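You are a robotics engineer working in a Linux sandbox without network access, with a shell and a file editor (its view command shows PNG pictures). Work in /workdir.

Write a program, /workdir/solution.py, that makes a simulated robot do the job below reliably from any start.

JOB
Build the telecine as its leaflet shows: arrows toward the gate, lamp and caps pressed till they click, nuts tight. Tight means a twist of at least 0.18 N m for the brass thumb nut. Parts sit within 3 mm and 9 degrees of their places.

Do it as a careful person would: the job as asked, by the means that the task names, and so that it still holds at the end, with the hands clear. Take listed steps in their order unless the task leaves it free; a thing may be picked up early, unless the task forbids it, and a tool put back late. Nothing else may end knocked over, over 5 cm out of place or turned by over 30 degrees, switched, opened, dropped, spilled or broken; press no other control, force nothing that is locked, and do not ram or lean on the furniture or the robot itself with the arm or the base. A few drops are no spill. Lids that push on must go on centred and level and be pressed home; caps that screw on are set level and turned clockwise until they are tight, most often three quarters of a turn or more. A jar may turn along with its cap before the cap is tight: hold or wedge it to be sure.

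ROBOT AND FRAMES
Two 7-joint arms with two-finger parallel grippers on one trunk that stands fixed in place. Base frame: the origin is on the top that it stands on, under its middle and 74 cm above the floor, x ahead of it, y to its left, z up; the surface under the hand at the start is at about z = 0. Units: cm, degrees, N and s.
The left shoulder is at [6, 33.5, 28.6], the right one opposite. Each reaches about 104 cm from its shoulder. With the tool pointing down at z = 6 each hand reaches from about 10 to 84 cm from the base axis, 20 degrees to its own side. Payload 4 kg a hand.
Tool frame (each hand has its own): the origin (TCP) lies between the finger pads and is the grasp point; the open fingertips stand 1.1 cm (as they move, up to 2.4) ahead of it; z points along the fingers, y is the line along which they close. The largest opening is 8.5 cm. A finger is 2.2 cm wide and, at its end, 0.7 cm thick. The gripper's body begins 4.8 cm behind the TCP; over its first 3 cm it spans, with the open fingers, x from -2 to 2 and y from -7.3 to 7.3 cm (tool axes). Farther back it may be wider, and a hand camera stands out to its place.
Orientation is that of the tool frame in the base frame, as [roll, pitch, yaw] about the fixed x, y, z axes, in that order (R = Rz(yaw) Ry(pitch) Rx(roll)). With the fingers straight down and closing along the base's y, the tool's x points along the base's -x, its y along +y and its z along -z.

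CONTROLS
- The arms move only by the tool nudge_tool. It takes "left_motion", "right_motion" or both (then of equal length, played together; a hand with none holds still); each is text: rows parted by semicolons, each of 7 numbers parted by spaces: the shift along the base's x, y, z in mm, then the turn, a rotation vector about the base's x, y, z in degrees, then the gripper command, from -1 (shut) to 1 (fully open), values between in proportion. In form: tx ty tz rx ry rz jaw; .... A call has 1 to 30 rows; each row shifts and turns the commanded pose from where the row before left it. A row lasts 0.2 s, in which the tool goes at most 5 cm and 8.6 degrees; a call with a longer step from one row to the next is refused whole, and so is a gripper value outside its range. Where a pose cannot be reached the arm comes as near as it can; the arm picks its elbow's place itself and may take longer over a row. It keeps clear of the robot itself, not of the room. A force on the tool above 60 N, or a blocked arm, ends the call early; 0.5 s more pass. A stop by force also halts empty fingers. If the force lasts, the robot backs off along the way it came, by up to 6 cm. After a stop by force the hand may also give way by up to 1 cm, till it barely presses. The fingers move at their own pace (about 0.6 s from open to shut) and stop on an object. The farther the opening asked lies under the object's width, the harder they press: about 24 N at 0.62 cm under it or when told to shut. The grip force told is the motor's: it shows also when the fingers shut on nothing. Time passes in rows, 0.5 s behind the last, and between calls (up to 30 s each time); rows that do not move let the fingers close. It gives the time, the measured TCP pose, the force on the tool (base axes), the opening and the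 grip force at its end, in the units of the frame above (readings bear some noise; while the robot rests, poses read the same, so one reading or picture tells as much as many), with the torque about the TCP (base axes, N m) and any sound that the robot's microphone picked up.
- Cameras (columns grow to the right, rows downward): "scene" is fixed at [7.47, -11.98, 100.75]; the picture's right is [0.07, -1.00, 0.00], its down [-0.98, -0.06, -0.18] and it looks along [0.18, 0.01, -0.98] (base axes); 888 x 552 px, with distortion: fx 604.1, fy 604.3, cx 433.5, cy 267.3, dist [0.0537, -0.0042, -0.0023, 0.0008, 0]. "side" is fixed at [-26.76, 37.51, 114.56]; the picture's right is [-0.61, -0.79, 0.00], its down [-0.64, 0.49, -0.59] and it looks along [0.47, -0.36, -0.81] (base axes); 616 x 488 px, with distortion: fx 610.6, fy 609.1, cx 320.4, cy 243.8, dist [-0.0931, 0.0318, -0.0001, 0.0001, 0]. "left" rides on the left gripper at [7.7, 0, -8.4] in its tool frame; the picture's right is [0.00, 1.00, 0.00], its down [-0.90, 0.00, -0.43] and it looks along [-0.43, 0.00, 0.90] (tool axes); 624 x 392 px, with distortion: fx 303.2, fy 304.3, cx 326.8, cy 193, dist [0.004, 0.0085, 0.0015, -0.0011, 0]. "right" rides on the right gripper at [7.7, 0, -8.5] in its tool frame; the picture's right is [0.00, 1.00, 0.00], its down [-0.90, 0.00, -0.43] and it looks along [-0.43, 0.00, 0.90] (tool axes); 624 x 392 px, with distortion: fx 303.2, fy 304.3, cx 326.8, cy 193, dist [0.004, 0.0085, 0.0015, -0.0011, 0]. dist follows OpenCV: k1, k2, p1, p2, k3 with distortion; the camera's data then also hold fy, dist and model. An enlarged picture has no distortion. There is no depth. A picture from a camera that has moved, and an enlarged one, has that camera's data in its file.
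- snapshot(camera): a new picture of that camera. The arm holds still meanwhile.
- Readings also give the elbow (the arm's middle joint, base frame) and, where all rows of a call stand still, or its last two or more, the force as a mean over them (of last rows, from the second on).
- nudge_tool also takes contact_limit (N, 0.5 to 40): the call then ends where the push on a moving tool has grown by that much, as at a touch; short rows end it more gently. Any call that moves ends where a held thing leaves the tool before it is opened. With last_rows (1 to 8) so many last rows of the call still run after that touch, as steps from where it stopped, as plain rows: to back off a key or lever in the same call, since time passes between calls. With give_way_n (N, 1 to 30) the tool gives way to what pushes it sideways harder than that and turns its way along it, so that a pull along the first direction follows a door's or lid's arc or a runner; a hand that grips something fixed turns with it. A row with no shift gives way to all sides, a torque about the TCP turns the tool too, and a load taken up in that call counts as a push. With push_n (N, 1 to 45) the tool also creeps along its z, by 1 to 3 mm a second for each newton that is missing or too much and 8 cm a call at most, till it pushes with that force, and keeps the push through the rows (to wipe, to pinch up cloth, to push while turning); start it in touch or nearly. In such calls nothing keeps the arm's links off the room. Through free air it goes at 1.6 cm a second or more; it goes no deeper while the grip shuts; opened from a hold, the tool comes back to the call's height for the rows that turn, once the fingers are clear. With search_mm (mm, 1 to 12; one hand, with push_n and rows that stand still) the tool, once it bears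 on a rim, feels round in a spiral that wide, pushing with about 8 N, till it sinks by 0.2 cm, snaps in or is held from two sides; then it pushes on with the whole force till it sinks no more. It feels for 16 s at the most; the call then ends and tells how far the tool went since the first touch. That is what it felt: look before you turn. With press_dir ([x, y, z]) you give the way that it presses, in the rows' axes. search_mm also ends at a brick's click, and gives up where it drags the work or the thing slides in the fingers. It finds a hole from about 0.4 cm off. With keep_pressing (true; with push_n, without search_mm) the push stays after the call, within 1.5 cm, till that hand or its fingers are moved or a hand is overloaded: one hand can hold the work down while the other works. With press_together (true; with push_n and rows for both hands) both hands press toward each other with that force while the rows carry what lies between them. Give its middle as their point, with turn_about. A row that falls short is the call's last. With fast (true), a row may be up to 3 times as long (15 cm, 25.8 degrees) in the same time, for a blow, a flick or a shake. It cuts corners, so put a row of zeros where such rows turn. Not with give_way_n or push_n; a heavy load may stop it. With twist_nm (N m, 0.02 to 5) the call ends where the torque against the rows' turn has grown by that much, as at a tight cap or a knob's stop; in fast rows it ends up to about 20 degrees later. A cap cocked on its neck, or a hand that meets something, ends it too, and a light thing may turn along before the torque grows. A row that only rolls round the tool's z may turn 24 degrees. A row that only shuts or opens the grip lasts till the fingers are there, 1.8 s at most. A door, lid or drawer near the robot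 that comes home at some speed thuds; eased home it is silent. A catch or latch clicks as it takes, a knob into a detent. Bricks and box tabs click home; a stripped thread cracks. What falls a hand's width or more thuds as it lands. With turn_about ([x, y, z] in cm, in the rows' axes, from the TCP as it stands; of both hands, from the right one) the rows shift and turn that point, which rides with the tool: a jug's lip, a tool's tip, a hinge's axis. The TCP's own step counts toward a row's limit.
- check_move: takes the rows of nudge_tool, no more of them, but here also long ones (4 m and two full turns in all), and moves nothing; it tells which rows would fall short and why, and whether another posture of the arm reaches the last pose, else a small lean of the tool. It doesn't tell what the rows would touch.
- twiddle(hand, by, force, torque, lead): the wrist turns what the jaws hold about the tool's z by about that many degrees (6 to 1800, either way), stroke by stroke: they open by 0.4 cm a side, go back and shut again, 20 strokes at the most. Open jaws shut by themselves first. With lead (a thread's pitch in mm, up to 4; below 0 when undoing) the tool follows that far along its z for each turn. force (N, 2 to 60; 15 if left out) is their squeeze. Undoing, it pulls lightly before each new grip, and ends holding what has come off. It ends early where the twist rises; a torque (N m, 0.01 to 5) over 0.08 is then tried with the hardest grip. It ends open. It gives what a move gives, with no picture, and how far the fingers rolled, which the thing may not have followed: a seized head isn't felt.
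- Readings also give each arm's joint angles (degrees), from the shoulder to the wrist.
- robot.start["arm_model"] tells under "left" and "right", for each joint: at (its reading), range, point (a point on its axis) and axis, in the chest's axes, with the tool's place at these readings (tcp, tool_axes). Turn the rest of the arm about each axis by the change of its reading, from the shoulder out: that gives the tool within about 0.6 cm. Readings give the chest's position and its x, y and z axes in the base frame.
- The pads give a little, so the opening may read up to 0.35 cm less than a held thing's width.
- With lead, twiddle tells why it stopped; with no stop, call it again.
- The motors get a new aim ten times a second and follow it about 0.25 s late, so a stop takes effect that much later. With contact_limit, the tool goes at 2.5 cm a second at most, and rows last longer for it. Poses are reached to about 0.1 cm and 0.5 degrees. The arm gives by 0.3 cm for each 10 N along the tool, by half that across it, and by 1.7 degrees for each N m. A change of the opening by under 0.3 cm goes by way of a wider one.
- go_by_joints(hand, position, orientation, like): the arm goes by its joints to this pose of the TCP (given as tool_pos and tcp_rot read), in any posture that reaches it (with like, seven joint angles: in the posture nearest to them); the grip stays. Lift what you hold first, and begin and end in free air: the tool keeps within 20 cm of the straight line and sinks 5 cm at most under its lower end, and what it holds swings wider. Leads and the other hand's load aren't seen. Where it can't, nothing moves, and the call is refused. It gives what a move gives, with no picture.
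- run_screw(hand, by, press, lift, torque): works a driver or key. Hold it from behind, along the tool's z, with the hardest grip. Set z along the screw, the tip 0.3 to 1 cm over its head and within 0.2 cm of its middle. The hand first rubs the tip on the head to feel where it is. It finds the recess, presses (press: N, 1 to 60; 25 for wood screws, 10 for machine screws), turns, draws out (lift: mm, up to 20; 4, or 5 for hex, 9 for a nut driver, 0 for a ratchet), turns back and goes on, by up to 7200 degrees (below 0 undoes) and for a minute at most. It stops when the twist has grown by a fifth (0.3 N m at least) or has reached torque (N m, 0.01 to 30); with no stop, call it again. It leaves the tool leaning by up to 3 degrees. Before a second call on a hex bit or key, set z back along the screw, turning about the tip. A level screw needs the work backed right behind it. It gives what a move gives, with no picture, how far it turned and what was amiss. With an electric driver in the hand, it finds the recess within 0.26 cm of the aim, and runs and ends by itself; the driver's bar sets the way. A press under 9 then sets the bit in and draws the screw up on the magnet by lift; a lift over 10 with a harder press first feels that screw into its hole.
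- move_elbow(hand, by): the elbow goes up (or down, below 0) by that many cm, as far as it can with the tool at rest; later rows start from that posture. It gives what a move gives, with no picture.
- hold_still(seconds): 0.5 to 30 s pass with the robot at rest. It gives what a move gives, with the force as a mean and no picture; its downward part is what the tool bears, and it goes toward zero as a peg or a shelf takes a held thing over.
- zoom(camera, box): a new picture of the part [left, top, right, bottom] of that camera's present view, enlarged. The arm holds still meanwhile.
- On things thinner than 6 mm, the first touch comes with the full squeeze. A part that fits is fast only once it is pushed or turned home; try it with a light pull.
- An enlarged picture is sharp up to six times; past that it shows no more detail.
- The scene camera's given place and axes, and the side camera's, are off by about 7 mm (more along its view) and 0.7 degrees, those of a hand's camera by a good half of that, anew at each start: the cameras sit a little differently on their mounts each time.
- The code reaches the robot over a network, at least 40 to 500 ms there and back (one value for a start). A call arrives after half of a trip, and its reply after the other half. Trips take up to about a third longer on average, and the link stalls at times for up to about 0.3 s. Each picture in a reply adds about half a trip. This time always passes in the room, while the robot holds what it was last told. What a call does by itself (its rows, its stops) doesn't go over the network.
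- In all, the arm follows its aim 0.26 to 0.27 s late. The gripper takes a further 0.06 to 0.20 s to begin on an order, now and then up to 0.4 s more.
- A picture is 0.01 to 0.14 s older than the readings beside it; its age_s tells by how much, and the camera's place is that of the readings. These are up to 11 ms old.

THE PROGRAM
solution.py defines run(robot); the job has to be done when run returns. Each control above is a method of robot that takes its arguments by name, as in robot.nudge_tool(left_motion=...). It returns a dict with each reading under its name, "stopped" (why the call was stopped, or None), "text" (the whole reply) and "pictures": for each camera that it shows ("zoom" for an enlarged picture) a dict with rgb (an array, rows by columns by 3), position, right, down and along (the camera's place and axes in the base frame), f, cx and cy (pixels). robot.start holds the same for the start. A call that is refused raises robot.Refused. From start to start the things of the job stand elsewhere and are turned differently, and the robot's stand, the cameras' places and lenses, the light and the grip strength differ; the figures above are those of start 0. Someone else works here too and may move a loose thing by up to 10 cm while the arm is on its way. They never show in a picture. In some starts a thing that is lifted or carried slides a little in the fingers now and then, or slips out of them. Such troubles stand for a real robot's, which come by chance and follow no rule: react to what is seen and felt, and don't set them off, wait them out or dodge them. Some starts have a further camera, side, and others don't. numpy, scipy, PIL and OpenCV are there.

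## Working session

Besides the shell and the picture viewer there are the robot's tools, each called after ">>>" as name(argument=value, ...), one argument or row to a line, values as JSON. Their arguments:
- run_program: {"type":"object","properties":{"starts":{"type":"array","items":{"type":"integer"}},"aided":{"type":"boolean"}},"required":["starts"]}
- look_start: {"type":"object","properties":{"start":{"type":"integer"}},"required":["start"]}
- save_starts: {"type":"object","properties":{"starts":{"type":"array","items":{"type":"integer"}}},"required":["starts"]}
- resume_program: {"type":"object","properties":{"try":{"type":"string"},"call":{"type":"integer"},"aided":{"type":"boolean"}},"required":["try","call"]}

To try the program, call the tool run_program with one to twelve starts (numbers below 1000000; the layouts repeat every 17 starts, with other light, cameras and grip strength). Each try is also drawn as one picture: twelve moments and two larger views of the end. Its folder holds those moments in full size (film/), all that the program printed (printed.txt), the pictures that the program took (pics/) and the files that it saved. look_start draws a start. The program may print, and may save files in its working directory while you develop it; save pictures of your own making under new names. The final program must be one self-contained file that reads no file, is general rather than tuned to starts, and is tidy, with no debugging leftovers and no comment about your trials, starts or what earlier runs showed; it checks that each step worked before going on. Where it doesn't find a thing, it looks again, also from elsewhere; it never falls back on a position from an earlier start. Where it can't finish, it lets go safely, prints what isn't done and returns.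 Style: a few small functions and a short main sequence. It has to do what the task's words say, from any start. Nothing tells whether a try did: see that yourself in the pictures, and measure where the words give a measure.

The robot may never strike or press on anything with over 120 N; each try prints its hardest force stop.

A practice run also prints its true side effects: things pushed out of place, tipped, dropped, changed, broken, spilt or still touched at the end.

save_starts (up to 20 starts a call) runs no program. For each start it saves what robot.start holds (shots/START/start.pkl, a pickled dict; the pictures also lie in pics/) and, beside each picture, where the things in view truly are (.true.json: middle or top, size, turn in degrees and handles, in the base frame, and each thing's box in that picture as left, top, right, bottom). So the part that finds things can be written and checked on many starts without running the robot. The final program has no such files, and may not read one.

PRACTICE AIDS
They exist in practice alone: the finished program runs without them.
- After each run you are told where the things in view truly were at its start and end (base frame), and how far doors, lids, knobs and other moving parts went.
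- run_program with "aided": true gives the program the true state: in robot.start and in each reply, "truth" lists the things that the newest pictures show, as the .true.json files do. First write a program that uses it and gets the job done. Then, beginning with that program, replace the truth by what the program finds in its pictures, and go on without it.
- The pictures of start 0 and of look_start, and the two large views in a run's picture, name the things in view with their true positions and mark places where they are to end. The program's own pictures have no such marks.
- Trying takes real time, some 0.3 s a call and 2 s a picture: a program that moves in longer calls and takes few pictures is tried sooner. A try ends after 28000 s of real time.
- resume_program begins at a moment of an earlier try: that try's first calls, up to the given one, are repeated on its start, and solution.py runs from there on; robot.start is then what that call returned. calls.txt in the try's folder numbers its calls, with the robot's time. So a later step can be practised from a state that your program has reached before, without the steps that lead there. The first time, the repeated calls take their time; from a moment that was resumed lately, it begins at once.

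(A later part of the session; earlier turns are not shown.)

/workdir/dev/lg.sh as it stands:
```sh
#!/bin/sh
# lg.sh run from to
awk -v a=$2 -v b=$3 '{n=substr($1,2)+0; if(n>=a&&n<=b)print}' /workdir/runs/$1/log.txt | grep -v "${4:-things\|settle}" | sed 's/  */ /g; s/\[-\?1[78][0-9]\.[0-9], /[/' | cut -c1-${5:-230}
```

>>> run_program(
  starts=[172,173,190,181,182,183,184,185,186,192,197,207],
)

```text
start 172: the program ran to its end; ended at 1098 s after 595 calls; force stops 0; side effects: none; picture: runs/027_start172/film.png
truly, at the start (base frame, cm): telecine base middle [31.0, -17.5, 4.1], turned -90.0 degrees; white guide roller middle [34.2, 22.0, 1.2], turned -76.0 degrees; orange cleaning roller middle [18.7, -39.3, 1.2], turned 176.0 degrees; steel sprocket middle [37.6, 0.3, 1.2], turned 116.0 degrees; white guide roller middle [31.7, 6.4, 1.2], turned -77.0 degrees; orange cleaning roller middle [37.4, -41.3, 1.2], turned -170.0 degrees; steel sprocket middle [15.4, 0.8, 1.2], turned -122.0 degrees; red film gate middle [29.3, 15.4, 2.0], turned -41.0 degrees; green lens block middle [42.8, -39.7, 1.6], turned -107.0 degrees; black roller cap middle [16.5, -24.3, 0.8], turned -38.0 degrees; brass thumb nut middle [13.3, -8.8, 0.7], turned -110.0 degrees; black roller cap middle [17.4, -15.4, 0.8], turned 11.0 degrees; brass thumb nut middle [39.4, 11.8, 0.7], turned -66.0 degrees; blue lamp block middle [18.2, -30.4, 1.6], turned -87.0 degrees; telecine leaflet middle [61.0, -17.3, 13.3], turned -81.0 degrees; black trackball ring middle [42.0, 29.5, 0.9], turned 90.0 degrees
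truly, at the end (base frame, cm): telecine base middle [31.0, -17.6, 4.1], turned -90.0 degrees; white guide roller middle [25.6, -28.7, 5.7], turned -129.0 degrees; orange cleaning roller middle [35.3, -7.9, 5.7], turned -102.0 degrees; steel sprocket middle [29.2, -23.8, 5.7], turned 90.0 degrees; white guide roller middle [25.7, -6.3, 5.7], turned -73.0 degrees; orange cleaning roller middle [35.2, -27.3, 5.7], turned -140.0 degrees; steel sprocket middle [29.3, -11.3, 5.7], turned 180.0 degrees; red film gate middle [31.0, -17.5, 6.2], turned -90.0 degrees; green lens block middle [26.6, -17.5, 5.8], turned -90.0 degrees; black roller cap middle [35.3, -7.9, 7.8], turned -9.0 degrees; brass thumb nut middle [29.2, -11.2, 7.6], turned -157.0 degrees; black roller cap middle [35.2, -27.3, 7.8], turned 24.0 degrees; brass thumb nut middle [29.2, -23.8, 7.6], turned -106.0 degrees; blue lamp block middle [35.4, -17.6, 5.8], turned -90.0 degrees; tripod pan bar middle [23.1, -81.1, 37.6], turned to 0.0 degrees (shut -30.0, open 30.0); grading console case middle [31.5, 51.0, 2.3], turned -90.0 degrees
truly, parts that move: tripod pan bar turns from -30 (shut) to 30 (open) degrees: 0 at the start, 0 to 0 on the way, 0 at the end; tripod pan base turns from -90 (shut) to 90 (open) degrees: 0 at the start, 0 to 0 on the way, 0 at the end
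[169] Setback: the brass thumb nut has slipped out.
[595] The telecine is built.
[595] END t 1097.5 wall 1813 cpu 58

start 173: the program ran to its end; ended at 1830 s after 1011 calls; force stops 0; side effects: none; picture: runs/027_start173/film.png
truly, at the start (base frame, cm): telecine base middle [36.1, -16.6, 4.1], turned 89.0 degrees; white guide roller middle [24.6, 19.6, 1.2], turned -130.0 degrees; orange cleaning roller middle [24.5, -43.8, 1.2], turned 43.0 degrees; steel sprocket middle [20.4, 6.4, 1.2], turned 15.0 degrees; white guide roller middle [14.3, 15.6, 1.2], turned -48.0 degrees; orange cleaning roller middle [17.5, -21.1, 1.2], turned -5.0 degrees; steel sprocket middle [19.0, 1.0, 1.2], turned -100.0 degrees; red film gate middle [48.2, -2.8, 2.0], turned 108.0 degrees; green lens block middle [18.8, -46.7, 1.6], turned -5.0 degrees; black roller cap middle [35.2, -33.2, 0.8], turned 8.0 degrees; brass thumb nut middle [11.9, -9.6, 0.7], turned 52.0 degrees; black roller cap middle [20.7, -29.0, 0.8], turned 45.0 degrees; brass thumb nut middle [48.2, 10.7, 0.7], turned -137.0 degrees; blue lamp block middle [5.9, -43.5, 1.6], turned -174.0 degrees; telecine leaflet middle [62.8, -13.6, 13.3], turned -91.0 degrees; black trackball ring middle [42.0, 29.5, 0.9], turned 90.0 degrees
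truly, at the end (base frame, cm): telecine base middle [36.1, -16.6, 4.1], turned 89.0 degrees; white guide roller middle [41.8, -5.6, 5.7], turned -172.0 degrees; orange cleaning roller middle [32.2, -6.8, 5.7], turned 106.0 degrees; steel sprocket middle [38.1, -10.3, 5.7], turned -2.0 degrees; white guide roller middle [41.3, -27.9, 5.7], turned -125.0 degrees; orange cleaning roller middle [31.7, -26.3, 5.7], turned 10.0 degrees; steel sprocket middle [37.8, -23.0, 5.7], turned 178.0 degrees; red film gate middle [36.1, -16.6, 6.2], turned 89.0 degrees; green lens block middle [40.6, -16.7, 5.8], turned 89.0 degrees; black roller cap middle [32.1, -6.8, 7.8], turned 56.0 degrees; brass thumb nut middle [37.8, -23.0, 7.6], turned -25.0 degrees; black roller cap middle [31.7, -26.2, 7.8], turned 46.0 degrees; brass thumb nut middle [38.1, -10.4, 7.6], turned -68.0 degrees; blue lamp block middle [31.7, -16.5, 5.8], turned 89.0 degrees; tripod pan bar middle [23.1, -81.2, 37.6], turned to 0.0 degrees (shut -30.0, open 30.0); grading console case middle [31.5, 51.0, 2.3], turned -90.0 degrees
truly, parts that move: tripod pan bar turns from -30 (shut) to 30 (open) degrees: 0 at the start, 0 to 0 on the way, 0 at the end
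[185] Setback: the brass thumb nut has slipped out.
[272] Setback: the brass thumb nut has slipped out.
[294] Setback: the fingers missed the brass thumb nut.
[319] Setback: the fingers missed the brass thumb nut.
[335] Setback: the fingers missed the brass thumb nut.
[353] Setback: the brass thumb nut has slipped out.
[377] Setback: the brass thumb nut has slipped out.
[401] Setback: the brass thumb nut has slipped out.
[448] Setback: the brass thumb nut has slipped out.
[634] Setback: the green lens block has slipped out.
[1011] The telecine is built.
[1011] END t 1830.3 wall 2736 cpu 168

start 190: the program ran to its end; ended at 1360 s after 705 calls; force stops 0; side effects: none; picture: runs/027_start190/film.png
truly, at the start (base frame, cm): telecine base middle [36.1, -16.6, 4.1], turned 89.0 degrees; white guide roller middle [24.6, 19.6, 1.2], turned -130.0 degrees; orange cleaning roller middle [24.5, -43.8, 1.2], turned 43.0 degrees; steel sprocket middle [20.4, 6.4, 1.2], turned 15.0 degrees; white guide roller middle [14.3, 15.6, 1.2], turned -48.0 degrees; orange cleaning roller middle [17.5, -21.1, 1.2], turned -5.0 degrees; steel sprocket middle [19.0, 1.0, 1.2], turned -100.0 degrees; red film gate middle [48.2, -2.7, 2.0], turned 108.0 degrees; green lens block middle [18.8, -46.7, 1.6], turned -5.0 degrees; black roller cap middle [35.3, -33.2, 0.8], turned 8.0 degrees; brass thumb nut middle [11.9, -9.6, 0.7], turned 52.0 degrees; black roller cap middle [20.8, -29.0, 0.8], turned 45.0 degrees; brass thumb nut middle [48.2, 10.8, 0.7], turned -137.0 degrees; blue lamp block middle [5.9, -43.5, 1.6], turned -174.0 degrees; telecine leaflet middle [62.9, -13.6, 13.3], turned -91.0 degrees; black trackball ring middle [42.0, 29.5, 0.9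], turned 90.0 degrees
truly, at the end (base frame, cm): telecine base middle [36.1, -16.6, 4.1], turned 89.0 degrees; white guide roller middle [41.3, -27.9, 5.7], turned 172.0 degrees; orange cleaning roller middle [32.2, -6.8, 5.7], turned 110.0 degrees; steel sprocket middle [38.1, -10.4, 5.7], turned -1.0 degrees; white guide roller middle [41.8, -5.5, 5.7], turned -90.0 degrees; orange cleaning roller middle [31.7, -26.2, 5.7], turned 9.0 degrees; steel sprocket middle [37.8, -22.9, 5.7], turned 87.0 degrees; red film gate middle [36.2, -16.6, 6.2], turned 89.0 degrees; green lens block middle [40.6, -16.7, 5.8], turned 89.0 degrees; black roller cap middle [32.2, -6.8, 7.8], turned 50.0 degrees; brass thumb nut middle [37.8, -22.9, 7.6], turned -11.0 degrees; black roller cap middle [31.7, -26.2, 7.9], turned 51.0 degrees; brass thumb nut middle [38.1, -10.4, 7.6], turned -168.0 degrees; blue lamp block middle [31.7, -16.5, 5.8], turned 89.0 degrees; tripod pan bar middle [23.1, -81.1, 37.6], turned to 0.0 degrees (shut -30.0, open 30.0); grading console case middle [31.5, 51.0, 2.3], turned -90.0 degrees
truly, parts that move: tripod pan bar turns from -30 (shut) to 30 (open) degrees: 0 at the start, 0 to 0 on the way, 0 at the end
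[35] Setback: the steel sprocket has slipped out.
[60] Setback: the steel sprocket has slipped out.
[555] Setback: the fingers missed the black roller cap.
[705] The telecine is built.
[705] END t 1360.0 wall 2092 cpu 81

start 181: the program ran to its end; ended at 1069 s after 578 calls; force stops 0; side effects: none; picture: runs/027_start181/film.png
truly, at the start (base frame, cm): telecine base middle [31.5, -3.0, 4.1], turned -90.0 degrees; white guide roller middle [12.2, 2.4, 1.2], turned -158.0 degrees; orange cleaning roller middle [46.0, -2.0, 1.2], turned 118.0 degrees; steel sprocket middle [45.9, 21.7, 1.2], turned -118.0 degrees; white guide roller middle [16.7, 18.5, 1.2], turned 179.0 degrees; orange cleaning roller middle [14.5, -3.8, 1.2], turned 102.0 degrees; steel sprocket middle [25.1, 29.2, 1.2], turned -53.0 degrees; red film gate middle [34.5, 25.1, 2.0], turned 144.0 degrees; green lens block middle [17.7, -29.5, 1.6], turned 79.0 degrees; black roller cap middle [23.9, -23.3, 0.8], turned -61.0 degrees; brass thumb nut middle [29.0, 22.6, 0.7], turned 84.0 degrees; black roller cap middle [28.3, -22.2, 0.8], turned 16.0 degrees; brass thumb nut middle [41.9, 31.1, 0.7], turned -46.0 degrees; blue lamp block middle [15.1, -11.4, 1.6], turned 145.0 degrees; black trackball ring middle [42.0, 39.5, 0.9], turned 90.0 degrees; telecine leaflet middle [62.0, 2.1, 13.3], turned -96.0 degrees
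truly, at the end (base frame, cm): telecine base middle [31.5, -3.0, 4.1], turned -90.0 degrees; white guide roller middle [26.1, 8.2, 5.7], turned -171.0 degrees; orange cleaning roller middle [35.7, 6.8, 5.7], turned 133.0 degrees; steel sprocket middle [29.7, -9.3, 5.7], turned 180.0 degrees; white guide roller middle [26.0, -14.2, 5.7], turned 148.0 degrees; orange cleaning roller middle [35.7, -12.7, 5.7], turned 117.0 degrees; steel sprocket middle [29.7, 3.3, 5.7], turned -90.0 degrees; red film gate middle [31.4, -3.0, 6.2], turned 90.0 degrees; green lens block middle [27.0, -2.9, 5.8], turned -90.0 degrees; black roller cap middle [35.7, 6.7, 7.8], turned -28.0 degrees; brass thumb nut middle [29.7, 3.3, 7.6], turned 33.0 degrees; black roller cap middle [35.7, -12.7, 7.8], turned 27.0 degrees; brass thumb nut middle [29.7, -9.3, 7.6], turned -127.0 degrees; blue lamp block middle [35.9, -3.0, 5.8], turned -90.0 degrees; white trackball ring middle [33.0, 39.5, 0.9], turned 90.0 degrees
[578] The telecine is built.
[578] END t 1068.8 wall 1821 cpu 54

start 182: the program ran to its end; ended at 1383 s after 814 calls; force stops 0; side effects: none; picture: runs/027_start182/film.png
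truly, at the start (base frame, cm): telecine base middle [19.2, -55.5, 4.1], turned -21.0 degrees; white guide roller middle [38.2, -36.3, 1.2], turned 88.0 degrees; orange cleaning roller middle [21.8, -86.2, 1.2], turned -138.0 degrees; steel sprocket middle [29.8, -29.3, 1.2], turned -33.0 degrees; white guide roller middle [21.3, -33.5, 1.2], turned 11.0 degrees; orange cleaning roller middle [43.0, -82.7, 1.2], turned -12.0 degrees; steel sprocket middle [41.3, -43.5, 1.2], turned -118.0 degrees; red film gate middle [31.4, -38.6, 2.0], turned 105.0 degrees; green lens block middle [42.1, -54.1, 1.6], turned -176.0 degrees; black roller cap middle [36.9, -82.8, 0.8], turned -113.0 degrees; brass thumb nut middle [27.2, -34.6, 0.7], turned 9.0 degrees; black roller cap middle [44.8, -72.7, 0.8], turned -139.0 degrees; brass thumb nut middle [38.8, -28.0, 0.7], turned 121.0 degrees; blue lamp block middle [29.2, -89.8, 1.6], turned 109.0 degrees; grading console leaflet middle [62.9, 1.0, 13.3], turned -90.0 degrees; grading console case middle [31.5, 1.0, 2.3], turned -90.0 degrees
truly, at the end (base frame, cm): telecine base middle [19.2, -55.5, 4.1], turned -21.0 degrees; white guide roller middle [6.9, -56.6, 5.7], turned 6.0 degrees; orange cleaning roller middle [11.7, -48.2, 5.7], turned -23.0 degrees; steel sprocket middle [24.5, -59.4, 5.7], turned -111.0 degrees; white guide roller middle [27.8, -64.6, 5.7], turned -34.0 degrees; orange cleaning roller middle [29.8, -55.0, 5.7], turned 6.0 degrees; steel sprocket middle [12.7, -55.0, 5.7], turned -23.0 degrees; red film gate middle [19.2, -55.5, 6.2], turned 159.0 degrees; green lens block middle [17.7, -59.6, 5.8], turned -21.0 degrees; black roller cap middle [29.8, -55.0, 7.8], turned -101.0 degrees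; brass thumb nut middle [12.7, -55.0, 7.6], turned -68.0 degrees; black roller cap middle [11.6, -48.2, 7.8], turned -85.0 degrees; brass thumb nut middle [24.5, -59.4, 7.6], turned 41.0 degrees; blue lamp block middle [20.8, -51.4, 5.8], turned -20.0 degrees
[154] Setback: the brass thumb nut does not sit in its seat.
[344] Setback: the green lens block has slipped out.
[368] Setback: the green lens block has slipped out.
[464] Setback: the green lens block has slipped out.
[587] Setback: the orange cleaning roller has slipped out.
[814] The telecine is built.
[814] END t 1383.3 wall 2303 cpu 100

start 183: the program ran to its end; ended at 1312 s after 635 calls; force stops 0; side effects: none; picture: runs/027_start183/film.png
truly, at the start (base frame, cm): telecine base middle [31.5, -3.0, 4.1], turned -90.0 degrees; white guide roller middle [29.3, 28.9, 1.2], turned -12.0 degrees; orange cleaning roller middle [11.8, 1.8, 1.2], turned -159.0 degrees; steel sprocket middle [19.5, 16.2, 1.2], turned -178.0 degrees; white guide roller middle [19.1, 22.9, 1.2], turned 91.0 degrees; orange cleaning roller middle [46.1, 3.8, 1.2], turned -2.0 degrees; steel sprocket middle [44.3, 18.2, 1.2], turned -178.0 degrees; red film gate middle [43.3, -7.8, 2.0], turned 96.0 degrees; green lens block middle [46.0, -19.1, 1.6], turned 12.0 degrees; black roller cap middle [34.3, -31.0, 0.8], turned 103.0 degrees; brass thumb nut middle [19.1, 6.5, 0.7], turned -175.0 degrees; black roller cap middle [41.8, -23.7, 0.8], turned -31.0 degrees; brass thumb nut middle [35.9, 15.1, 0.7], turned -129.0 degrees; blue lamp block middle [18.3, -11.7, 1.6], turned -83.0 degrees; telecine leaflet middle [64.5, 3.4, 13.3], turned -92.0 degrees; black trackball ring middle [42.0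, 39.5, 0.9], turned 90.0 degrees
truly, at the end (base frame, cm): telecine base middle [31.5, -3.0, 4.1], turned -90.0 degrees; white guide roller middle [26.1, -14.1, 5.7], turned -77.0 degrees; orange cleaning roller middle [35.7, -12.7, 5.7], turned 173.0 degrees; steel sprocket middle [29.7, 3.3, 5.7], turned -180.0 degrees; white guide roller middle [26.1, 8.2, 5.7], turned 80.0 degrees; orange cleaning roller middle [35.7, 6.7, 5.7], turned 2.0 degrees; steel sprocket middle [29.7, -9.3, 5.7], turned -180.0 degrees; red film gate middle [31.5, -3.0, 6.2], turned 90.0 degrees; green lens block middle [27.1, -2.9, 5.8], turned -90.0 degrees; black roller cap middle [35.7, 6.7, 7.8], turned 156.0 degrees; brass thumb nut middle [29.7, -9.3, 7.6], turned 173.0 degrees; black roller cap middle [35.7, -12.7, 7.8], turned -9.0 degrees; brass thumb nut middle [29.7, 3.3, 7.6], turned 176.0 degrees; blue lamp block middle [35.9, -3.0, 5.8], turned -89.0 degrees; tripod pan bar middle [23.1, -71.1, 37.6], turned to 0.0 degrees (shut -30.0, open 30.0); white trackball ring middle [33.0, 39.5, 0.9], turned 90.0 degrees
truly, parts that move: tripod pan bar turns from -30 (shut) to 30 (open) degrees: 0 at the start, 0 to 0 on the way, 0 at the end
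[635] The telecine is built.
[635] END t 1312.0 wall 1996 cpu 53

start 184: the program ran to its end; ended at 1399 s after 609 calls; force stops 0; side effects: none; picture: runs/027_start184/film.png
truly, at the start (base frame, cm): telecine base middle [25.5, -6.4, 4.1], turned -92.0 degrees; white guide roller middle [10.5, -11.4, 1.2], turned 154.0 degrees; orange cleaning roller middle [37.1, -38.5, 1.2], turned 120.0 degrees; steel sprocket middle [41.1, 5.0, 1.2], turned 157.0 degrees; white guide roller middle [42.9, -3.9, 1.2], turned 93.0 degrees; orange cleaning roller middle [17.0, -34.4, 1.2], turned 173.0 degrees; steel sprocket middle [10.5, 19.0, 1.2], turned -3.0 degrees; red film gate middle [16.8, 15.3, 2.0], turned 36.0 degrees; green lens block middle [39.4, -13.9, 1.6], turned 171.0 degrees; black roller cap middle [29.1, -28.3, 0.8], turned -40.0 degrees; brass thumb nut middle [38.8, 11.7, 0.7], turned 17.0 degrees; black roller cap middle [5.2, -22.4, 0.8], turned 58.0 degrees; brass thumb nut middle [29.3, 26.2, 0.7], turned -124.0 degrees; blue lamp block middle [24.7, -32.9, 1.6], turned -19.0 degrees; telecine leaflet middle [58.7, -9.3, 13.3], turned -90.0 degrees; black trackball ring middle [37.0, 34.5, 0.9], turned 90.0 degrees
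truly, at the end (base frame, cm): telecine base middle [25.5, -6.4, 4.1], turned -92.0 degrees; white guide roller middle [20.5, 5.0, 5.7], turned -178.0 degrees; orange cleaning roller middle [30.0, 3.2, 5.7], turned -163.0 degrees; steel sprocket middle [23.6, -12.6, 5.7], turned 179.0 degrees; white guide roller middle [19.8, -17.4, 5.7], turned 62.0 degrees; orange cleaning roller middle [29.4, -16.2, 5.7], turned 165.0 degrees; steel sprocket middle [23.9, 0.0, 5.7], turned -5.0 degrees; red film gate middle [25.5, -6.4, 6.2], turned 88.0 degrees; green lens block middle [21.2, -6.3, 5.8], turned -92.0 degrees; black roller cap middle [29.5, -16.2, 7.8], turned -17.0 degrees; brass thumb nut middle [23.9, -0.1, 7.6], turned 13.0 degrees; black roller cap middle [30.0, 3.2, 7.9], turned 46.0 degrees; brass thumb nut middle [23.6, -12.6, 7.6], turned 175.0 degrees; blue lamp block middle [29.9, -6.5, 5.8], turned -92.0 degrees; tripod pan bar middle [18.1, -76.1, 37.6], turned to 0.0 degrees (shut -30.0, open 30.0); grading console leaflet middle [57.8, 56.0, 13.3], turned -90.0 degrees
truly, parts that move: tripod pan bar turns from -30 (shut) to 30 (open) degrees: 0 at the start, 0 to 0 on the way, 0 at the end
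[405] Setback: the orange cleaning roller has slipped out.
[609] The telecine is built.
[609] END t 1399.0 wall 2072 cpu 61

start 185: the program ran to its end; ended at 1243 s after 620 calls; force stops 0; side effects: none; picture: runs/027_start185/film.png
truly, at the start (base frame, cm): telecine base middle [29.1, -6.1, 4.1], turned 87.0 degrees; white guide roller middle [30.8, 14.3, 1.2], turned -67.0 degrees; orange cleaning roller middle [16.0, -22.1, 1.2], turned 166.0 degrees; steel sprocket middle [44.5, 9.1, 1.2], turned 120.0 degrees; white guide roller middle [45.0, -1.2, 1.2], turned 17.0 degrees; orange cleaning roller middle [13.5, -14.8, 1.2], turned 111.0 degrees; steel sprocket middle [49.8, 23.3, 1.2], turned -7.0 degrees; red film gate middle [12.2, 7.2, 2.0], turned -136.0 degrees; green lens block middle [19.4, -30.2, 1.6], turned 158.0 degrees; black roller cap middle [41.2, -43.5, 0.8], turned 107.0 degrees; brass thumb nut middle [36.1, 14.2, 0.7], turned 50.0 degrees; black roller cap middle [43.0, -15.6, 0.8], turned -86.0 degrees; brass thumb nut middle [7.1, -6.4, 0.7], turned -166.0 degrees; blue lamp block middle [33.7, -36.9, 1.6], turned -156.0 degrees; telecine leaflet middle [61.0, -7.8, 13.3], turned -96.0 degrees; black trackball ring middle [42.0, 29.5, 0.9], turned 90.0 degrees
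truly, at the end (base frame, cm): telecine base middle [29.1, -6.1, 4.1], turned 87.0 degrees; white guide roller middle [33.9, -17.5, 5.7], turned -108.0 degrees; orange cleaning roller middle [25.4, 3.9, 5.7], turned -168.0 degrees; steel sprocket middle [30.6, -12.5, 5.7], turned 177.0 degrees; white guide roller middle [35.1, 4.8, 5.7], turned 35.0 degrees; orange cleaning roller middle [24.4, -15.5, 5.7], turned 128.0 degrees; steel sprocket middle [31.2, 0.1, 5.7], turned -3.0 degrees; red film gate middle [29.0, -6.1, 6.2], turned -93.0 degrees; green lens block middle [33.5, -6.3, 5.8], turned 87.0 degrees; black roller cap middle [25.4, 3.8, 7.9], turned 179.0 degrees; brass thumb nut middle [31.2, 0.1, 7.6], turned 19.0 degrees; black roller cap middle [24.4, -15.5, 7.8], turned -83.0 degrees; brass thumb nut middle [30.5, -12.5, 7.6], turned -161.0 degrees; blue lamp block middle [24.7, -5.8, 5.8], turned 87.0 degrees; grading console case middle [31.5, 51.0, 2.3], turned -90.0 degrees
[107] Setback: the steel sprocket does not go home.
[620] The telecine is built.
[620] END t 1242.5 wall 1974 cpu 58

start 186: the program ran to its end; ended at 2630 s after 1344 calls; force stops 0; side effects: fs nut on the floor; picture: runs/027_start186/film.png
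truly, at the start (base frame, cm): telecine base middle [31.5, -3.0, 4.1], turned -90.0 degrees; white guide roller middle [44.9, 11.0, 1.2], turned 48.0 degrees; orange cleaning roller middle [44.5, -17.5, 1.2], turned 46.0 degrees; steel sprocket middle [11.5, -2.2, 1.2], turned -77.0 degrees; white guide roller middle [17.1, 17.1, 1.2], turned -11.0 degrees; orange cleaning roller middle [18.8, -14.9, 1.2], turned -178.0 degrees; steel sprocket middle [18.0, -5.1, 1.2], turned -124.0 degrees; red film gate middle [47.0, -8.8, 2.0], turned 15.0 degrees; green lens block middle [39.7, -29.3, 1.6], turned -165.0 degrees; black roller cap middle [31.5, -30.1, 0.8], turned -80.0 degrees; brass thumb nut middle [42.6, 26.2, 0.7], turned 34.0 degrees; black roller cap middle [39.3, -23.9, 0.8], turned 154.0 degrees; brass thumb nut middle [26.3, 14.2, 0.7], turned 69.0 degrees; blue lamp block middle [20.7, -20.7, 1.6], turned 142.0 degrees; telecine leaflet middle [63.4, -8.8, 13.3], turned -96.0 degrees; black trackball ring middle [42.0, 39.5, 0.9], turned 90.0 degrees
truly, at the end (base frame, cm): telecine base middle [31.5, -3.0, 4.1], turned -90.0 degrees; white guide roller middle [44.9, 11.0, 1.2], turned 48.0 degrees; orange cleaning roller middle [44.5, -17.5, 1.2], turned 46.0 degrees; steel sprocket middle [29.6, 3.3, 5.7], turned -90.0 degrees; white guide roller middle [17.1, 17.1, 1.2], turned -11.0 degrees; orange cleaning roller middle [18.8, -14.9, 1.2], turned -178.0 degrees; steel sprocket middle [29.7, -9.3, 5.7], turned -180.0 degrees; red film gate middle [47.0, -8.8, 2.0], turned 15.0 degrees; green lens block middle [39.7, -29.3, 1.6], turned -165.0 degrees; black roller cap middle [31.5, -30.1, 0.8], turned -80.0 degrees; brass thumb nut middle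 [29.7, 3.3, 7.6], turned -32.0 degrees; black roller cap middle [39.3, -23.9, 0.8], turned 154.0 degrees; brass thumb nut middle [189.9, -34.9, -72.7], turned -30.0 degrees; blue lamp block middle [20.7, -20.7, 1.6], turned 142.0 degrees; tripod pan bar middle [23.1, -71.1, 37.6], turned to 0.0 degrees (shut -30.0, open 30.0); tripod pan base middle [25.0, -75.0, 32.0], turned to 0.0 degrees (shut -90.0, open 90.0)
truly, parts that move: tripod pan bar turns from -30 (shut) to 30 (open) degrees: 0 at the start, 0 to 0 on the way, 0 at the end; tripod pan base turns from -90 (shut) to 90 (open) degrees: 0 at the start, 0 to 0 on the way, 0 at the end
[101] Setback: the brass thumb nut has slipped out.
[138] Setback: the fingers missed the brass thumb nut.
[159] Setback: the fingers missed the brass thumb nut.
[177] Setback: the fingers missed the brass thumb nut.
[348] Setback: no brass thumb nut is to be seen.
[459] Setback: no brass thumb nut is to be seen.
[569] Setback: no brass thumb nut is to be seen.
[680] Setback: no brass thumb nut is to be seen.
[791] Setback: no brass thumb nut is to be seen.
[902] Setback: no brass thumb nut is to be seen.
[1012] Setback: no brass thumb nut is to be seen.
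[1122] Setback: no brass thumb nut is to be seen.
[1233] Setback: no brass thumb nut is to be seen.
[1343] Setback: no brass thumb nut is to be seen.
[1344] Not fitted: brass thumb nut, red film gate, green lens block, blue lamp block, orange cleaning roller, orange cleaning roller, black roller cap, black roller cap, white guide roller, white guide roller.
[1344] END t 2630.0 wall 3994 cpu 604

start 192: the program ran to its end; ended at 1068 s after 599 calls; force stops 0; side effects: none; picture: runs/027_start192/film.png
truly, at the start (base frame, cm): telecine base middle [37.3, -38.8, 4.1], turned 178.0 degrees; white guide roller middle [14.4, -27.8, 1.2], turned 25.0 degrees; orange cleaning roller middle [8.5, -42.6, 1.2], turned -168.0 degrees; steel sprocket middle [22.8, -20.0, 1.2], turned -157.0 degrees; white guide roller middle [28.7, -24.8, 1.2], turned 42.0 degrees; orange cleaning roller middle [9.3, -56.0, 1.2], turned 142.0 degrees; steel sprocket middle [12.4, -21.4, 1.2], turned -83.0 degrees; red film gate middle [40.9, 0.1, 2.0], turned -41.0 degrees; green lens block middle [29.5, -59.9, 1.6], turned -79.0 degrees; black roller cap middle [24.3, -65.3, 0.8], turned 160.0 degrees; brass thumb nut middle [42.7, -24.2, 0.7], turned 10.0 degrees; black roller cap middle [14.0, -41.9, 0.8], turned 68.0 degrees; brass thumb nut middle [48.7, -24.5, 0.7], turned -36.0 degrees; blue lamp block middle [47.2, -54.4, 1.6], turned 110.0 degrees; tripod pan bar middle [23.1, -101.2, 37.6], turned to 0.0 degrees (shut -30.0, open 30.0); black trackball ring middle [42.0, 9.5, 0.9], turned 90.0 degrees
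truly, at the end (base frame, cm): telecine base middle [37.2, -38.8, 4.1], turned 178.0 degrees; white guide roller middle [48.6, -33.8, 5.7], turned 158.0 degrees; orange cleaning roller middle [46.8, -43.4, 5.7], turned -75.0 degrees; steel sprocket middle [43.6, -37.2, 5.7], turned 89.0 degrees; white guide roller middle [26.2, -33.1, 5.7], turned 1.0 degrees; orange cleaning roller middle [27.4, -42.8, 5.7], turned -162.0 degrees; steel sprocket middle [31.0, -36.9, 5.7], turned 178.0 degrees; red film gate middle [37.2, -38.8, 6.2], turned -2.0 degrees; green lens block middle [37.3, -34.4, 5.8], turned 178.0 degrees; black roller cap middle [46.8, -43.3, 7.8], turned -170.0 degrees; brass thumb nut middle [43.6, -37.2, 7.6], turned -27.0 degrees; black roller cap middle [27.4, -42.7, 7.8], turned 103.0 degrees; brass thumb nut middle [31.0, -36.8, 7.6], turned -115.0 degrees; blue lamp block middle [37.1, -43.2, 5.8], turned 178.0 degrees; trackball middle [38.5, 52.0, 2.5], turned -90.0 degrees; trackball middle [31.5, 52.0, 2.5], turned -90.0 degrees
truly, parts that move: tripod pan bar turns from -30 (shut) to 30 (open) degrees: 0 at the start, 0 to 0 on the way, 0 at the end
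[40] Setback: the right arm found no way.
[599] The telecine is built.
[599] END t 1067.5 wall 1809 cpu 64

start 197: the program ran to its end; ended at 1040 s after 559 calls; force stops 0; side effects: none; picture: runs/027_start197/film.png
truly, at the start (base frame, cm): telecine base middle [29.8, -13.0, 4.1], turned 92.0 degrees; white guide roller middle [46.4, -12.2, 1.2], turned -5.0 degrees; orange cleaning roller middle [44.1, -25.4, 1.2], turned 160.0 degrees; steel sprocket middle [9.1, -2.3, 1.2], turned 6.0 degrees; white guide roller middle [19.1, 10.4, 1.2], turned 97.0 degrees; orange cleaning roller middle [35.4, -45.1, 1.2], turned -140.0 degrees; steel sprocket middle [39.7, 6.0, 1.2], turned 111.0 degrees; red film gate middle [48.3, 6.1, 2.0], turned 2.0 degrees; green lens block middle [46.3, -30.7, 1.6], turned -179.0 degrees; black roller cap middle [38.3, -32.8, 0.8], turned -57.0 degrees; brass thumb nut middle [25.2, 8.1, 0.7], turned 168.0 degrees; black roller cap middle [7.2, -43.8, 0.8], turned -167.0 degrees; brass thumb nut middle [9.5, -13.0, 0.7], turned 19.0 degrees; blue lamp block middle [33.3, -38.2, 1.6], turned -7.0 degrees; telecine leaflet middle [64.1, -11.9, 13.3], turned -87.0 degrees
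truly, at the end (base frame, cm): telecine base middle [29.8, -13.0, 4.1], turned 92.0 degrees; white guide roller middle [35.6, -24.0, 5.7], turned -30.0 degrees; orange cleaning roller middle [25.2, -3.4, 5.7], turned -153.0 degrees; steel sprocket middle [31.8, -19.2, 5.7], turned 1.0 degrees; white guide roller middle [34.8, -1.7, 5.7], turned 63.0 degrees; orange cleaning roller middle [25.9, -22.8, 5.7], turned 175.0 degrees; steel sprocket middle [31.3, -6.6, 5.7], turned 92.0 degrees; red film gate middle [29.8, -13.0, 6.2], turned -88.0 degrees; green lens block middle [34.1, -12.8, 5.8], turned 92.0 degrees; black roller cap middle [25.3, -3.4, 7.8], turned -6.0 degrees; brass thumb nut middle [31.4, -6.6, 7.6], turned 132.0 degrees; black roller cap middle [25.9, -22.8, 7.8], turned -27.0 degrees; brass thumb nut middle [31.8, -19.2, 7.6], turned -43.0 degrees; blue lamp block middle [25.4, -13.1, 5.8], turned 92.0 degrees; tripod pan bar middle [23.1, -81.1, 37.6], turned to 0.0 degrees (shut -30.0, open 30.0); tripod pan base middle [25.0, -85.0, 32.0], turned to 0.0 degrees (shut -90.0, open 90.0)
truly, parts that move: tripod pan bar turns from -30 (shut) to 30 (open) degrees: 0 at the start, 0 to 0 on the way, 0 at the end; tripod pan base turns from -90 (shut) to 90 (open) degrees: 0 at the start, 0 to 0 on the way, 0 at the end
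[559] The telecine is built.
[559] END t 1039.6 wall 1714 cpu 64

start 207: the program ran to its end; ended at 1295 s after 666 calls; force stops 0; side effects: none; picture: runs/027_start207/film.png
truly, at the start (base frame, cm): telecine base middle [36.1, -16.6, 4.1], turned 89.0 degrees; white guide roller middle [24.6, 19.6, 1.2], turned -130.0 degrees; orange cleaning roller middle [24.5, -43.8, 1.2], turned 43.0 degrees; steel sprocket middle [20.4, 6.4, 1.2], turned 15.0 degrees; white guide roller middle [14.3, 15.6, 1.2], turned -48.0 degrees; orange cleaning roller middle [17.5, -21.1, 1.2], turned -5.0 degrees; steel sprocket middle [19.0, 1.0, 1.2], turned -100.0 degrees; red film gate middle [48.2, -2.8, 2.0], turned 108.0 degrees; green lens block middle [18.8, -46.7, 1.6], turned -5.0 degrees; black roller cap middle [35.2, -33.2, 0.8], turned 8.0 degrees; brass thumb nut middle [11.9, -9.6, 0.7], turned 52.0 degrees; black roller cap middle [20.7, -29.0, 0.8], turned 45.0 degrees; brass thumb nut middle [48.2, 10.7, 0.7], turned -137.0 degrees; blue lamp block middle [5.9, -43.5, 1.6], turned -174.0 degrees; telecine leaflet middle [62.8, -13.6, 13.3], turned -91.0 degrees; black trackball ring middle [42.0, 29.5, 0.9], turned 90.0 degrees
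truly, at the end (base frame, cm): telecine base middle [36.1, -16.6, 4.1], turned 89.0 degrees; white guide roller middle [41.8, -5.6, 5.7], turned -173.0 degrees; orange cleaning roller middle [31.7, -26.2, 5.7], turned 63.0 degrees; steel sprocket middle [38.1, -10.3, 5.7], turned -2.0 degrees; white guide roller middle [41.3, -27.9, 5.7], turned -124.0 degrees; orange cleaning roller middle [32.2, -6.8, 5.7], turned 15.0 degrees; steel sprocket middle [37.8, -22.9, 5.7], turned 179.0 degrees; red film gate middle [36.1, -16.7, 6.2], turned 88.0 degrees; green lens block middle [40.5, -16.7, 5.8], turned 88.0 degrees; black roller cap middle [32.2, -6.8, 7.8], turned 55.0 degrees; brass thumb nut middle [37.8, -23.0, 7.6], turned -75.0 degrees; black roller cap middle [31.7, -26.2, 7.8], turned 56.0 degrees; brass thumb nut middle [38.1, -10.4, 7.6], turned -169.0 degrees; blue lamp block middle [31.7, -16.5, 5.8], turned 89.0 degrees; tripod pan bar middle [23.1, -81.2, 37.6], turned to 0.0 degrees (shut -30.0, open 30.0); grading console case middle [31.5, 51.0, 2.3], turned -90.0 degrees
truly, parts that move: tripod pan bar turns from -30 (shut) to 30 (open) degrees: 0 at the start, 0 to 0 on the way, 0 at the end
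[666] The telecine is built.
[666] END t 1295.1 wall 2092 cpu 62
```

```bash
cd /workdir; sh dev/lg.sh 027_start186 92 200 "things\|settle\|fit [ib]\|swing\|ROUTE\|close_look" 190
```

```text
[92 142] . r hover/open [26.34, 14.27, 14.98] [0.1, 75.0] F [0.6, 0.8, -0.4] w 3.61 0.1 
[95 142] fit pick_up brass thumb nut 13.0 0.97 [26.28 14.2 0.7 ] y1.1 t0.0 up [0. 0. 1.] d [-0.02 -0.04 0. 0. 0. 1.32]
[96 148] . r pick_up/move [26.29, 14.14, 2.69] [0.2, 76.0] F [0.4, -0.4, -0.3] w 3.61 0.1 
[97 149] . r pick_up/open [26.29, 14.13, 2.66] [0.1, 76.0] F [-0.6, -0.3, 0.1] w 2.55 34.3 
[99 149] fit pick_up brass thumb nut 13.7 0.96 [26.31 14.21 0.7 ] y0.1 t0.0 up [ 0. -0. 1.] d [ 0. 0.02 -0. 0. -0. -1.03]
[100 151] . r pick_up/move [26.23, 14.09, 15.0] [0.1, 76.0] F [0.3, 0.1, -0.8] w 2.55 35.1 
[101 153] PRINT Setback: the brass thumb nut has slipped out.
[102 154] . r lift/move [29.63, 3.26, 15.01] [0.0, 60.1] F [0.5, 1.0, 0.4] w 0.0 25.4 
[103 155] . r lift/move [29.63, 3.26, 15.02] [0.0, 60.1] F [0.7, -0.4, -0.1] w 0.0 26.6 
[104 157] . r get_ready/open [29.63, 3.27, 15.01] [0.0, 60.1] F [-0.4, 0.2, -0.4] w 8.51 0.1 
[118 188] deck 1 [31.84 -2.9 0. ] y-90.3 t0.0 0.38 
[118 188] deck 1 [31.84 -2.9 0. ] y-90.3 t0.0 0.38 
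[118 188] deck 1 [31.84 -2.7 0. ] y-90.2 t0.0 0.35 
[118 188] deck 1 [31.84 -2.7 0. ] y-90.2 t0.0 0.35 
[118 188] deck 1 [31.84 -2.9 0. ] y-90.3 t0.0 0.38 
[118 188] deck 1 [31.84 -2.7 0. ] y-90.2 t0.0 0.36 
[118 188] deck 1 [31.32 -2.93 0. ] y-90.2 t0.0 0.37 
[118 188] deck 1 [31.16 -3.01 0. ] y-89.7 t0.0 0.39 
[118 188] deck 5 [31.51 -3.11 0. ] y-90.0 t0.0 0.75 [-0.03 -0.49 0.42 -0.15 0.26 -0.16]
[121 201] . l hover/open [59.96, 35.95, 15.01] [0.0, -75.0] F [0.2, 0.4, -0.2] w 5.06 0.0 
[124 201] SEEN brass thumb nut [60.02 35.88 1.4 ] -> [60.08 35.82 1.25] y-142.5 t0.0 [0. 1. 0.] 13.6 0.89 TRUE 
[129 203] SEEN brass thumb nut [60.01 35.84 1.4 ] -> [60.09 35.79 1.25] y-142.5 t0.0 [0. 1. 0.] 13.7 0.90 TRUE 
[129 203] PLAN brass thumb nut left [57.72 37.04 3.2 ] y111.4 t-25.7 -> [45.5 0.5 0.7] y15.0 t0.0
[132 226] . l hover/open [53.14, 37.97, 14.97] [146.3, 25.4, 111.6] F [0.2, 0.9, 0.1] w 3.63 0.0 
[135 226] fit pick_up brass thumb nut 11.9 0.95 [60.13 35.78 1.25] y-143.9 t0.0 up [0. 1. 0.] d [ 0.04 -0.01 0. 0. 0. -1.33]
[136 233] . l pick_up/move [57.78, 37.05, 3.36] [146.2, 25.4, 110.1] F [-0.8, 0.7, 0.8] w 3.63 0.1 q[ -11. 46. 6. 129. 35. -39. -140.] stopped in row 6 (left hand): the force on the tool cha
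[137 234] . l pick_up/open [57.79, 37.05, 3.36] [146.2, 25.5, 110.1] F [0.2, -0.3, 0.7] w 0.0 26.7 
[138 235] . l pick_up/open [57.79, 37.05, 3.36] [146.2, 25.5, 110.1] F [0.2, -0.7, 0.1] w 3.61 0.1 
[138 235] PRINT Setback: the fingers missed the brass thumb nut.
[139 236] . l lift/move [57.75, 37.06, 5.88] [146.4, 25.8, 110.2] F [-0.2, 0.7, 0.6] w 3.61 0.1 
[140 238] . l lift/move [54.18, 37.92, 15.09] [146.3, 25.8, 110.2] F [0.1, -0.1, -0.7] w 3.61 0.0 
[142 238] REFUSED go_by_joints {'hand': 'left', 'position': array([33.7, 17. , 45. ]), 'orientation': array([180., 0., 60.]), 'like': array([ 30. , 1.4, 0. , 78.9, -0. , 99.7, -90. ])} it fo
[146 254] . l hover/open [60.13, 35.81, 14.97] [0.1, -59.8] F [-0.4, -0.3, 0.3] w 4.98 0.0 
[149 254] SEEN brass thumb nut [60.74 35.51 1.4 ] -> [60.8 35.45 1.25] y-142.2 t0.0 [0. 1. 0.] 14.1 0.89 TRUE 
[149 254] PLAN brass thumb nut left [58.42 36.69 3.2 ] y111.7 t-25.7 -> [45.5 0.5 0.7] y15.0 t0.0
[153 274] . l hover/open [53.85, 37.63, 14.99] [146.4, 25.7, 111.7] F [0.1, -1.2, 1.1] w 3.6 0.0 
[156 274] fit pick_up brass thumb nut 11.7 0.93 [60.81 35.5 1.25] y-143.6 t0.0 up [0. 1. 0.] d [ 0.01 0.05 0. -0. 0. -1.35]
[157 281] . l pick_up/move [58.3, 36.83, 3.36] [146.3, 25.6, 110.5] F [-0.4, 0.1, 0.4] w 3.6 0.0 q[ -11. 46. 5. 128. 34. -38. -140.] stopped in row 6 (left hand): the force on the tool chang
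[158 282] . l pick_up/open [58.35, 36.89, 3.51] [146.0, 25.8, 110.5] F [0.3, 0.7, 3.5] w 0.03 27.8 
[159 283] . l pick_up/open [58.28, 36.78, 3.39] [146.3, 25.5, 110.2] F [-1.0, -0.6, -0.6] w 3.59 0.1 
[159 283] PRINT Setback: the fingers missed the brass thumb nut.
[160 284] . l lift/move [58.35, 36.79, 5.91] [146.3, 25.5, 110.3] F [-0.7, -0.3, 0.2] w 3.59 0.1 
[161 286] . l lift/move [54.68, 37.49, 15.0] [146.2, 25.5, 110.3] F [-0.1, 0.1, 0.3] w 3.59 0.0 
[165 302] . l hover/open [60.82, 35.41, 14.97] [0.1, -44.9] F [-0.4, 0.1, -0.2] w 5.02 0.1 
[168 302] SEEN brass thumb nut [60.87 34.98 1.4 ] -> [60.93 34.96 1.25] y-115.7 t0.0 [0. 1. 0.] 12.1 0.85 TRUE 
[168 302] PLAN brass thumb nut left [58.61 35.55 3.04] y-37.9 t38.4 -> [32. 18.5 0.7] y-60.0 t0.0
[171 313] . l hover/open [53.79, 36.22, 14.97] [-160.7, -38.5, -37.9] F [-0.7, 0.4, 0.2] w 3.58 0.0 
[174 313] fit pick_up brass thumb nut 7.7 0.94 [60.95 34.96 1.25] y-115.4 t0.0 up [0. 1. 0.] d [ 0.02 -0.01 0. 0. -0. 0.28]
[175 319] . l pick_up/move [58.71, 35.44, 3.01] [-160.7, -38.5, -37.9] F [-0.4, 0.2, 0.2] w 3.58 0.0 
[176 320] . l pick_up/open [58.63, 35.48, 2.93] [-160.7, -38.5, -37.8] F [-0.5, 0.3, 0.5] w 0.0 27.8 q[ -6. 47. 6. 130. 24. -41. 15.] stopped in row 1 (left hand): the held thing left the to
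[177 322] . l pick_up/open [58.64, 35.49, 2.96] [-160.6, -38.6, -37.8] F [0.5, -0.3, 1.2] w 3.63 0.0 
[177 322] PRINT Setback: the fingers missed the brass thumb nut.
[178 323] . l lift/move [58.61, 35.53, 5.47] [-160.7, -38.5, -37.8] F [-0.6, -0.2, 0.2] w 3.63 0.3 heard: thud, thud
[179 324] . l lift/move [54.79, 36.07, 15.08] [-160.6, -38.5, -37.8] F [0.6, 0.7, 0.3] w 3.63 0.1 
[182 330] . l hover/open [42.3, 25.86, 15.0] [-0.1, -15.1] F [0.0, 0.5, 0.2] w 5.01 0.2 
[185 330] SEEN brass thumb nut [42.74 26.03 1.4 ] -> [42.62 26.09 0.7 ] y1.6 t0.0 [0. 0. 1.] 13.9 0.97 TRUE 
[185 330] PLAN brass thumb nut left [42.62 26.09 2.71] y-13.4 t0.0 -> None
[187 333] . l hover/open [42.62, 26.07, 15.02] [-0.1, -13.6] F [-0.1, -0.1, 0.6] w 3.6 0.0 
[190 333] fit pick_up brass thumb nut 13.8 0.97 [42.62 26.08 0.7 ] y0.2 t0.0 up [0. 0. 1.] d [-0. -0.01 0. 0. 0. -1.43]
[191 339] . l pick_up/move [42.62, 26.19, 2.7] [-0.1, -14.6] F [-0.5, -0.1, 0.1] w 3.6 0.0 
[192 340] . l pick_up/open [42.62, 26.19, 2.71] [-0.1, -14.6] F [-0.1, 0.3, 0.1] w 2.6 35.0 
[194 340] fit pick_up brass thumb nut 13.4 0.95 [42.66 26.1 0.7 ] y-4.7 t-0.0 up [-0. 0. 1.] d [ 0.01 -0.08 0. -0. 0. -4.85]
[195 343] . l pick_up/move [42.65, 26.17, 14.99] [-0.1, -14.6] F [-1.0, 0.0, -0.5] w 2.6 34.8 
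[198 345] deck 1 [31.53 -3.13 0. ] y-90.0 t0.0 0.42 
[200 345] fit check_grip brass thumb nut 13.9 0.96 [29.66 3.11 12.86] y-49.7 t-0.0 up [-0. 0. 1.] d [ 0. 0. -0.1 0. 0. 0. ]
```

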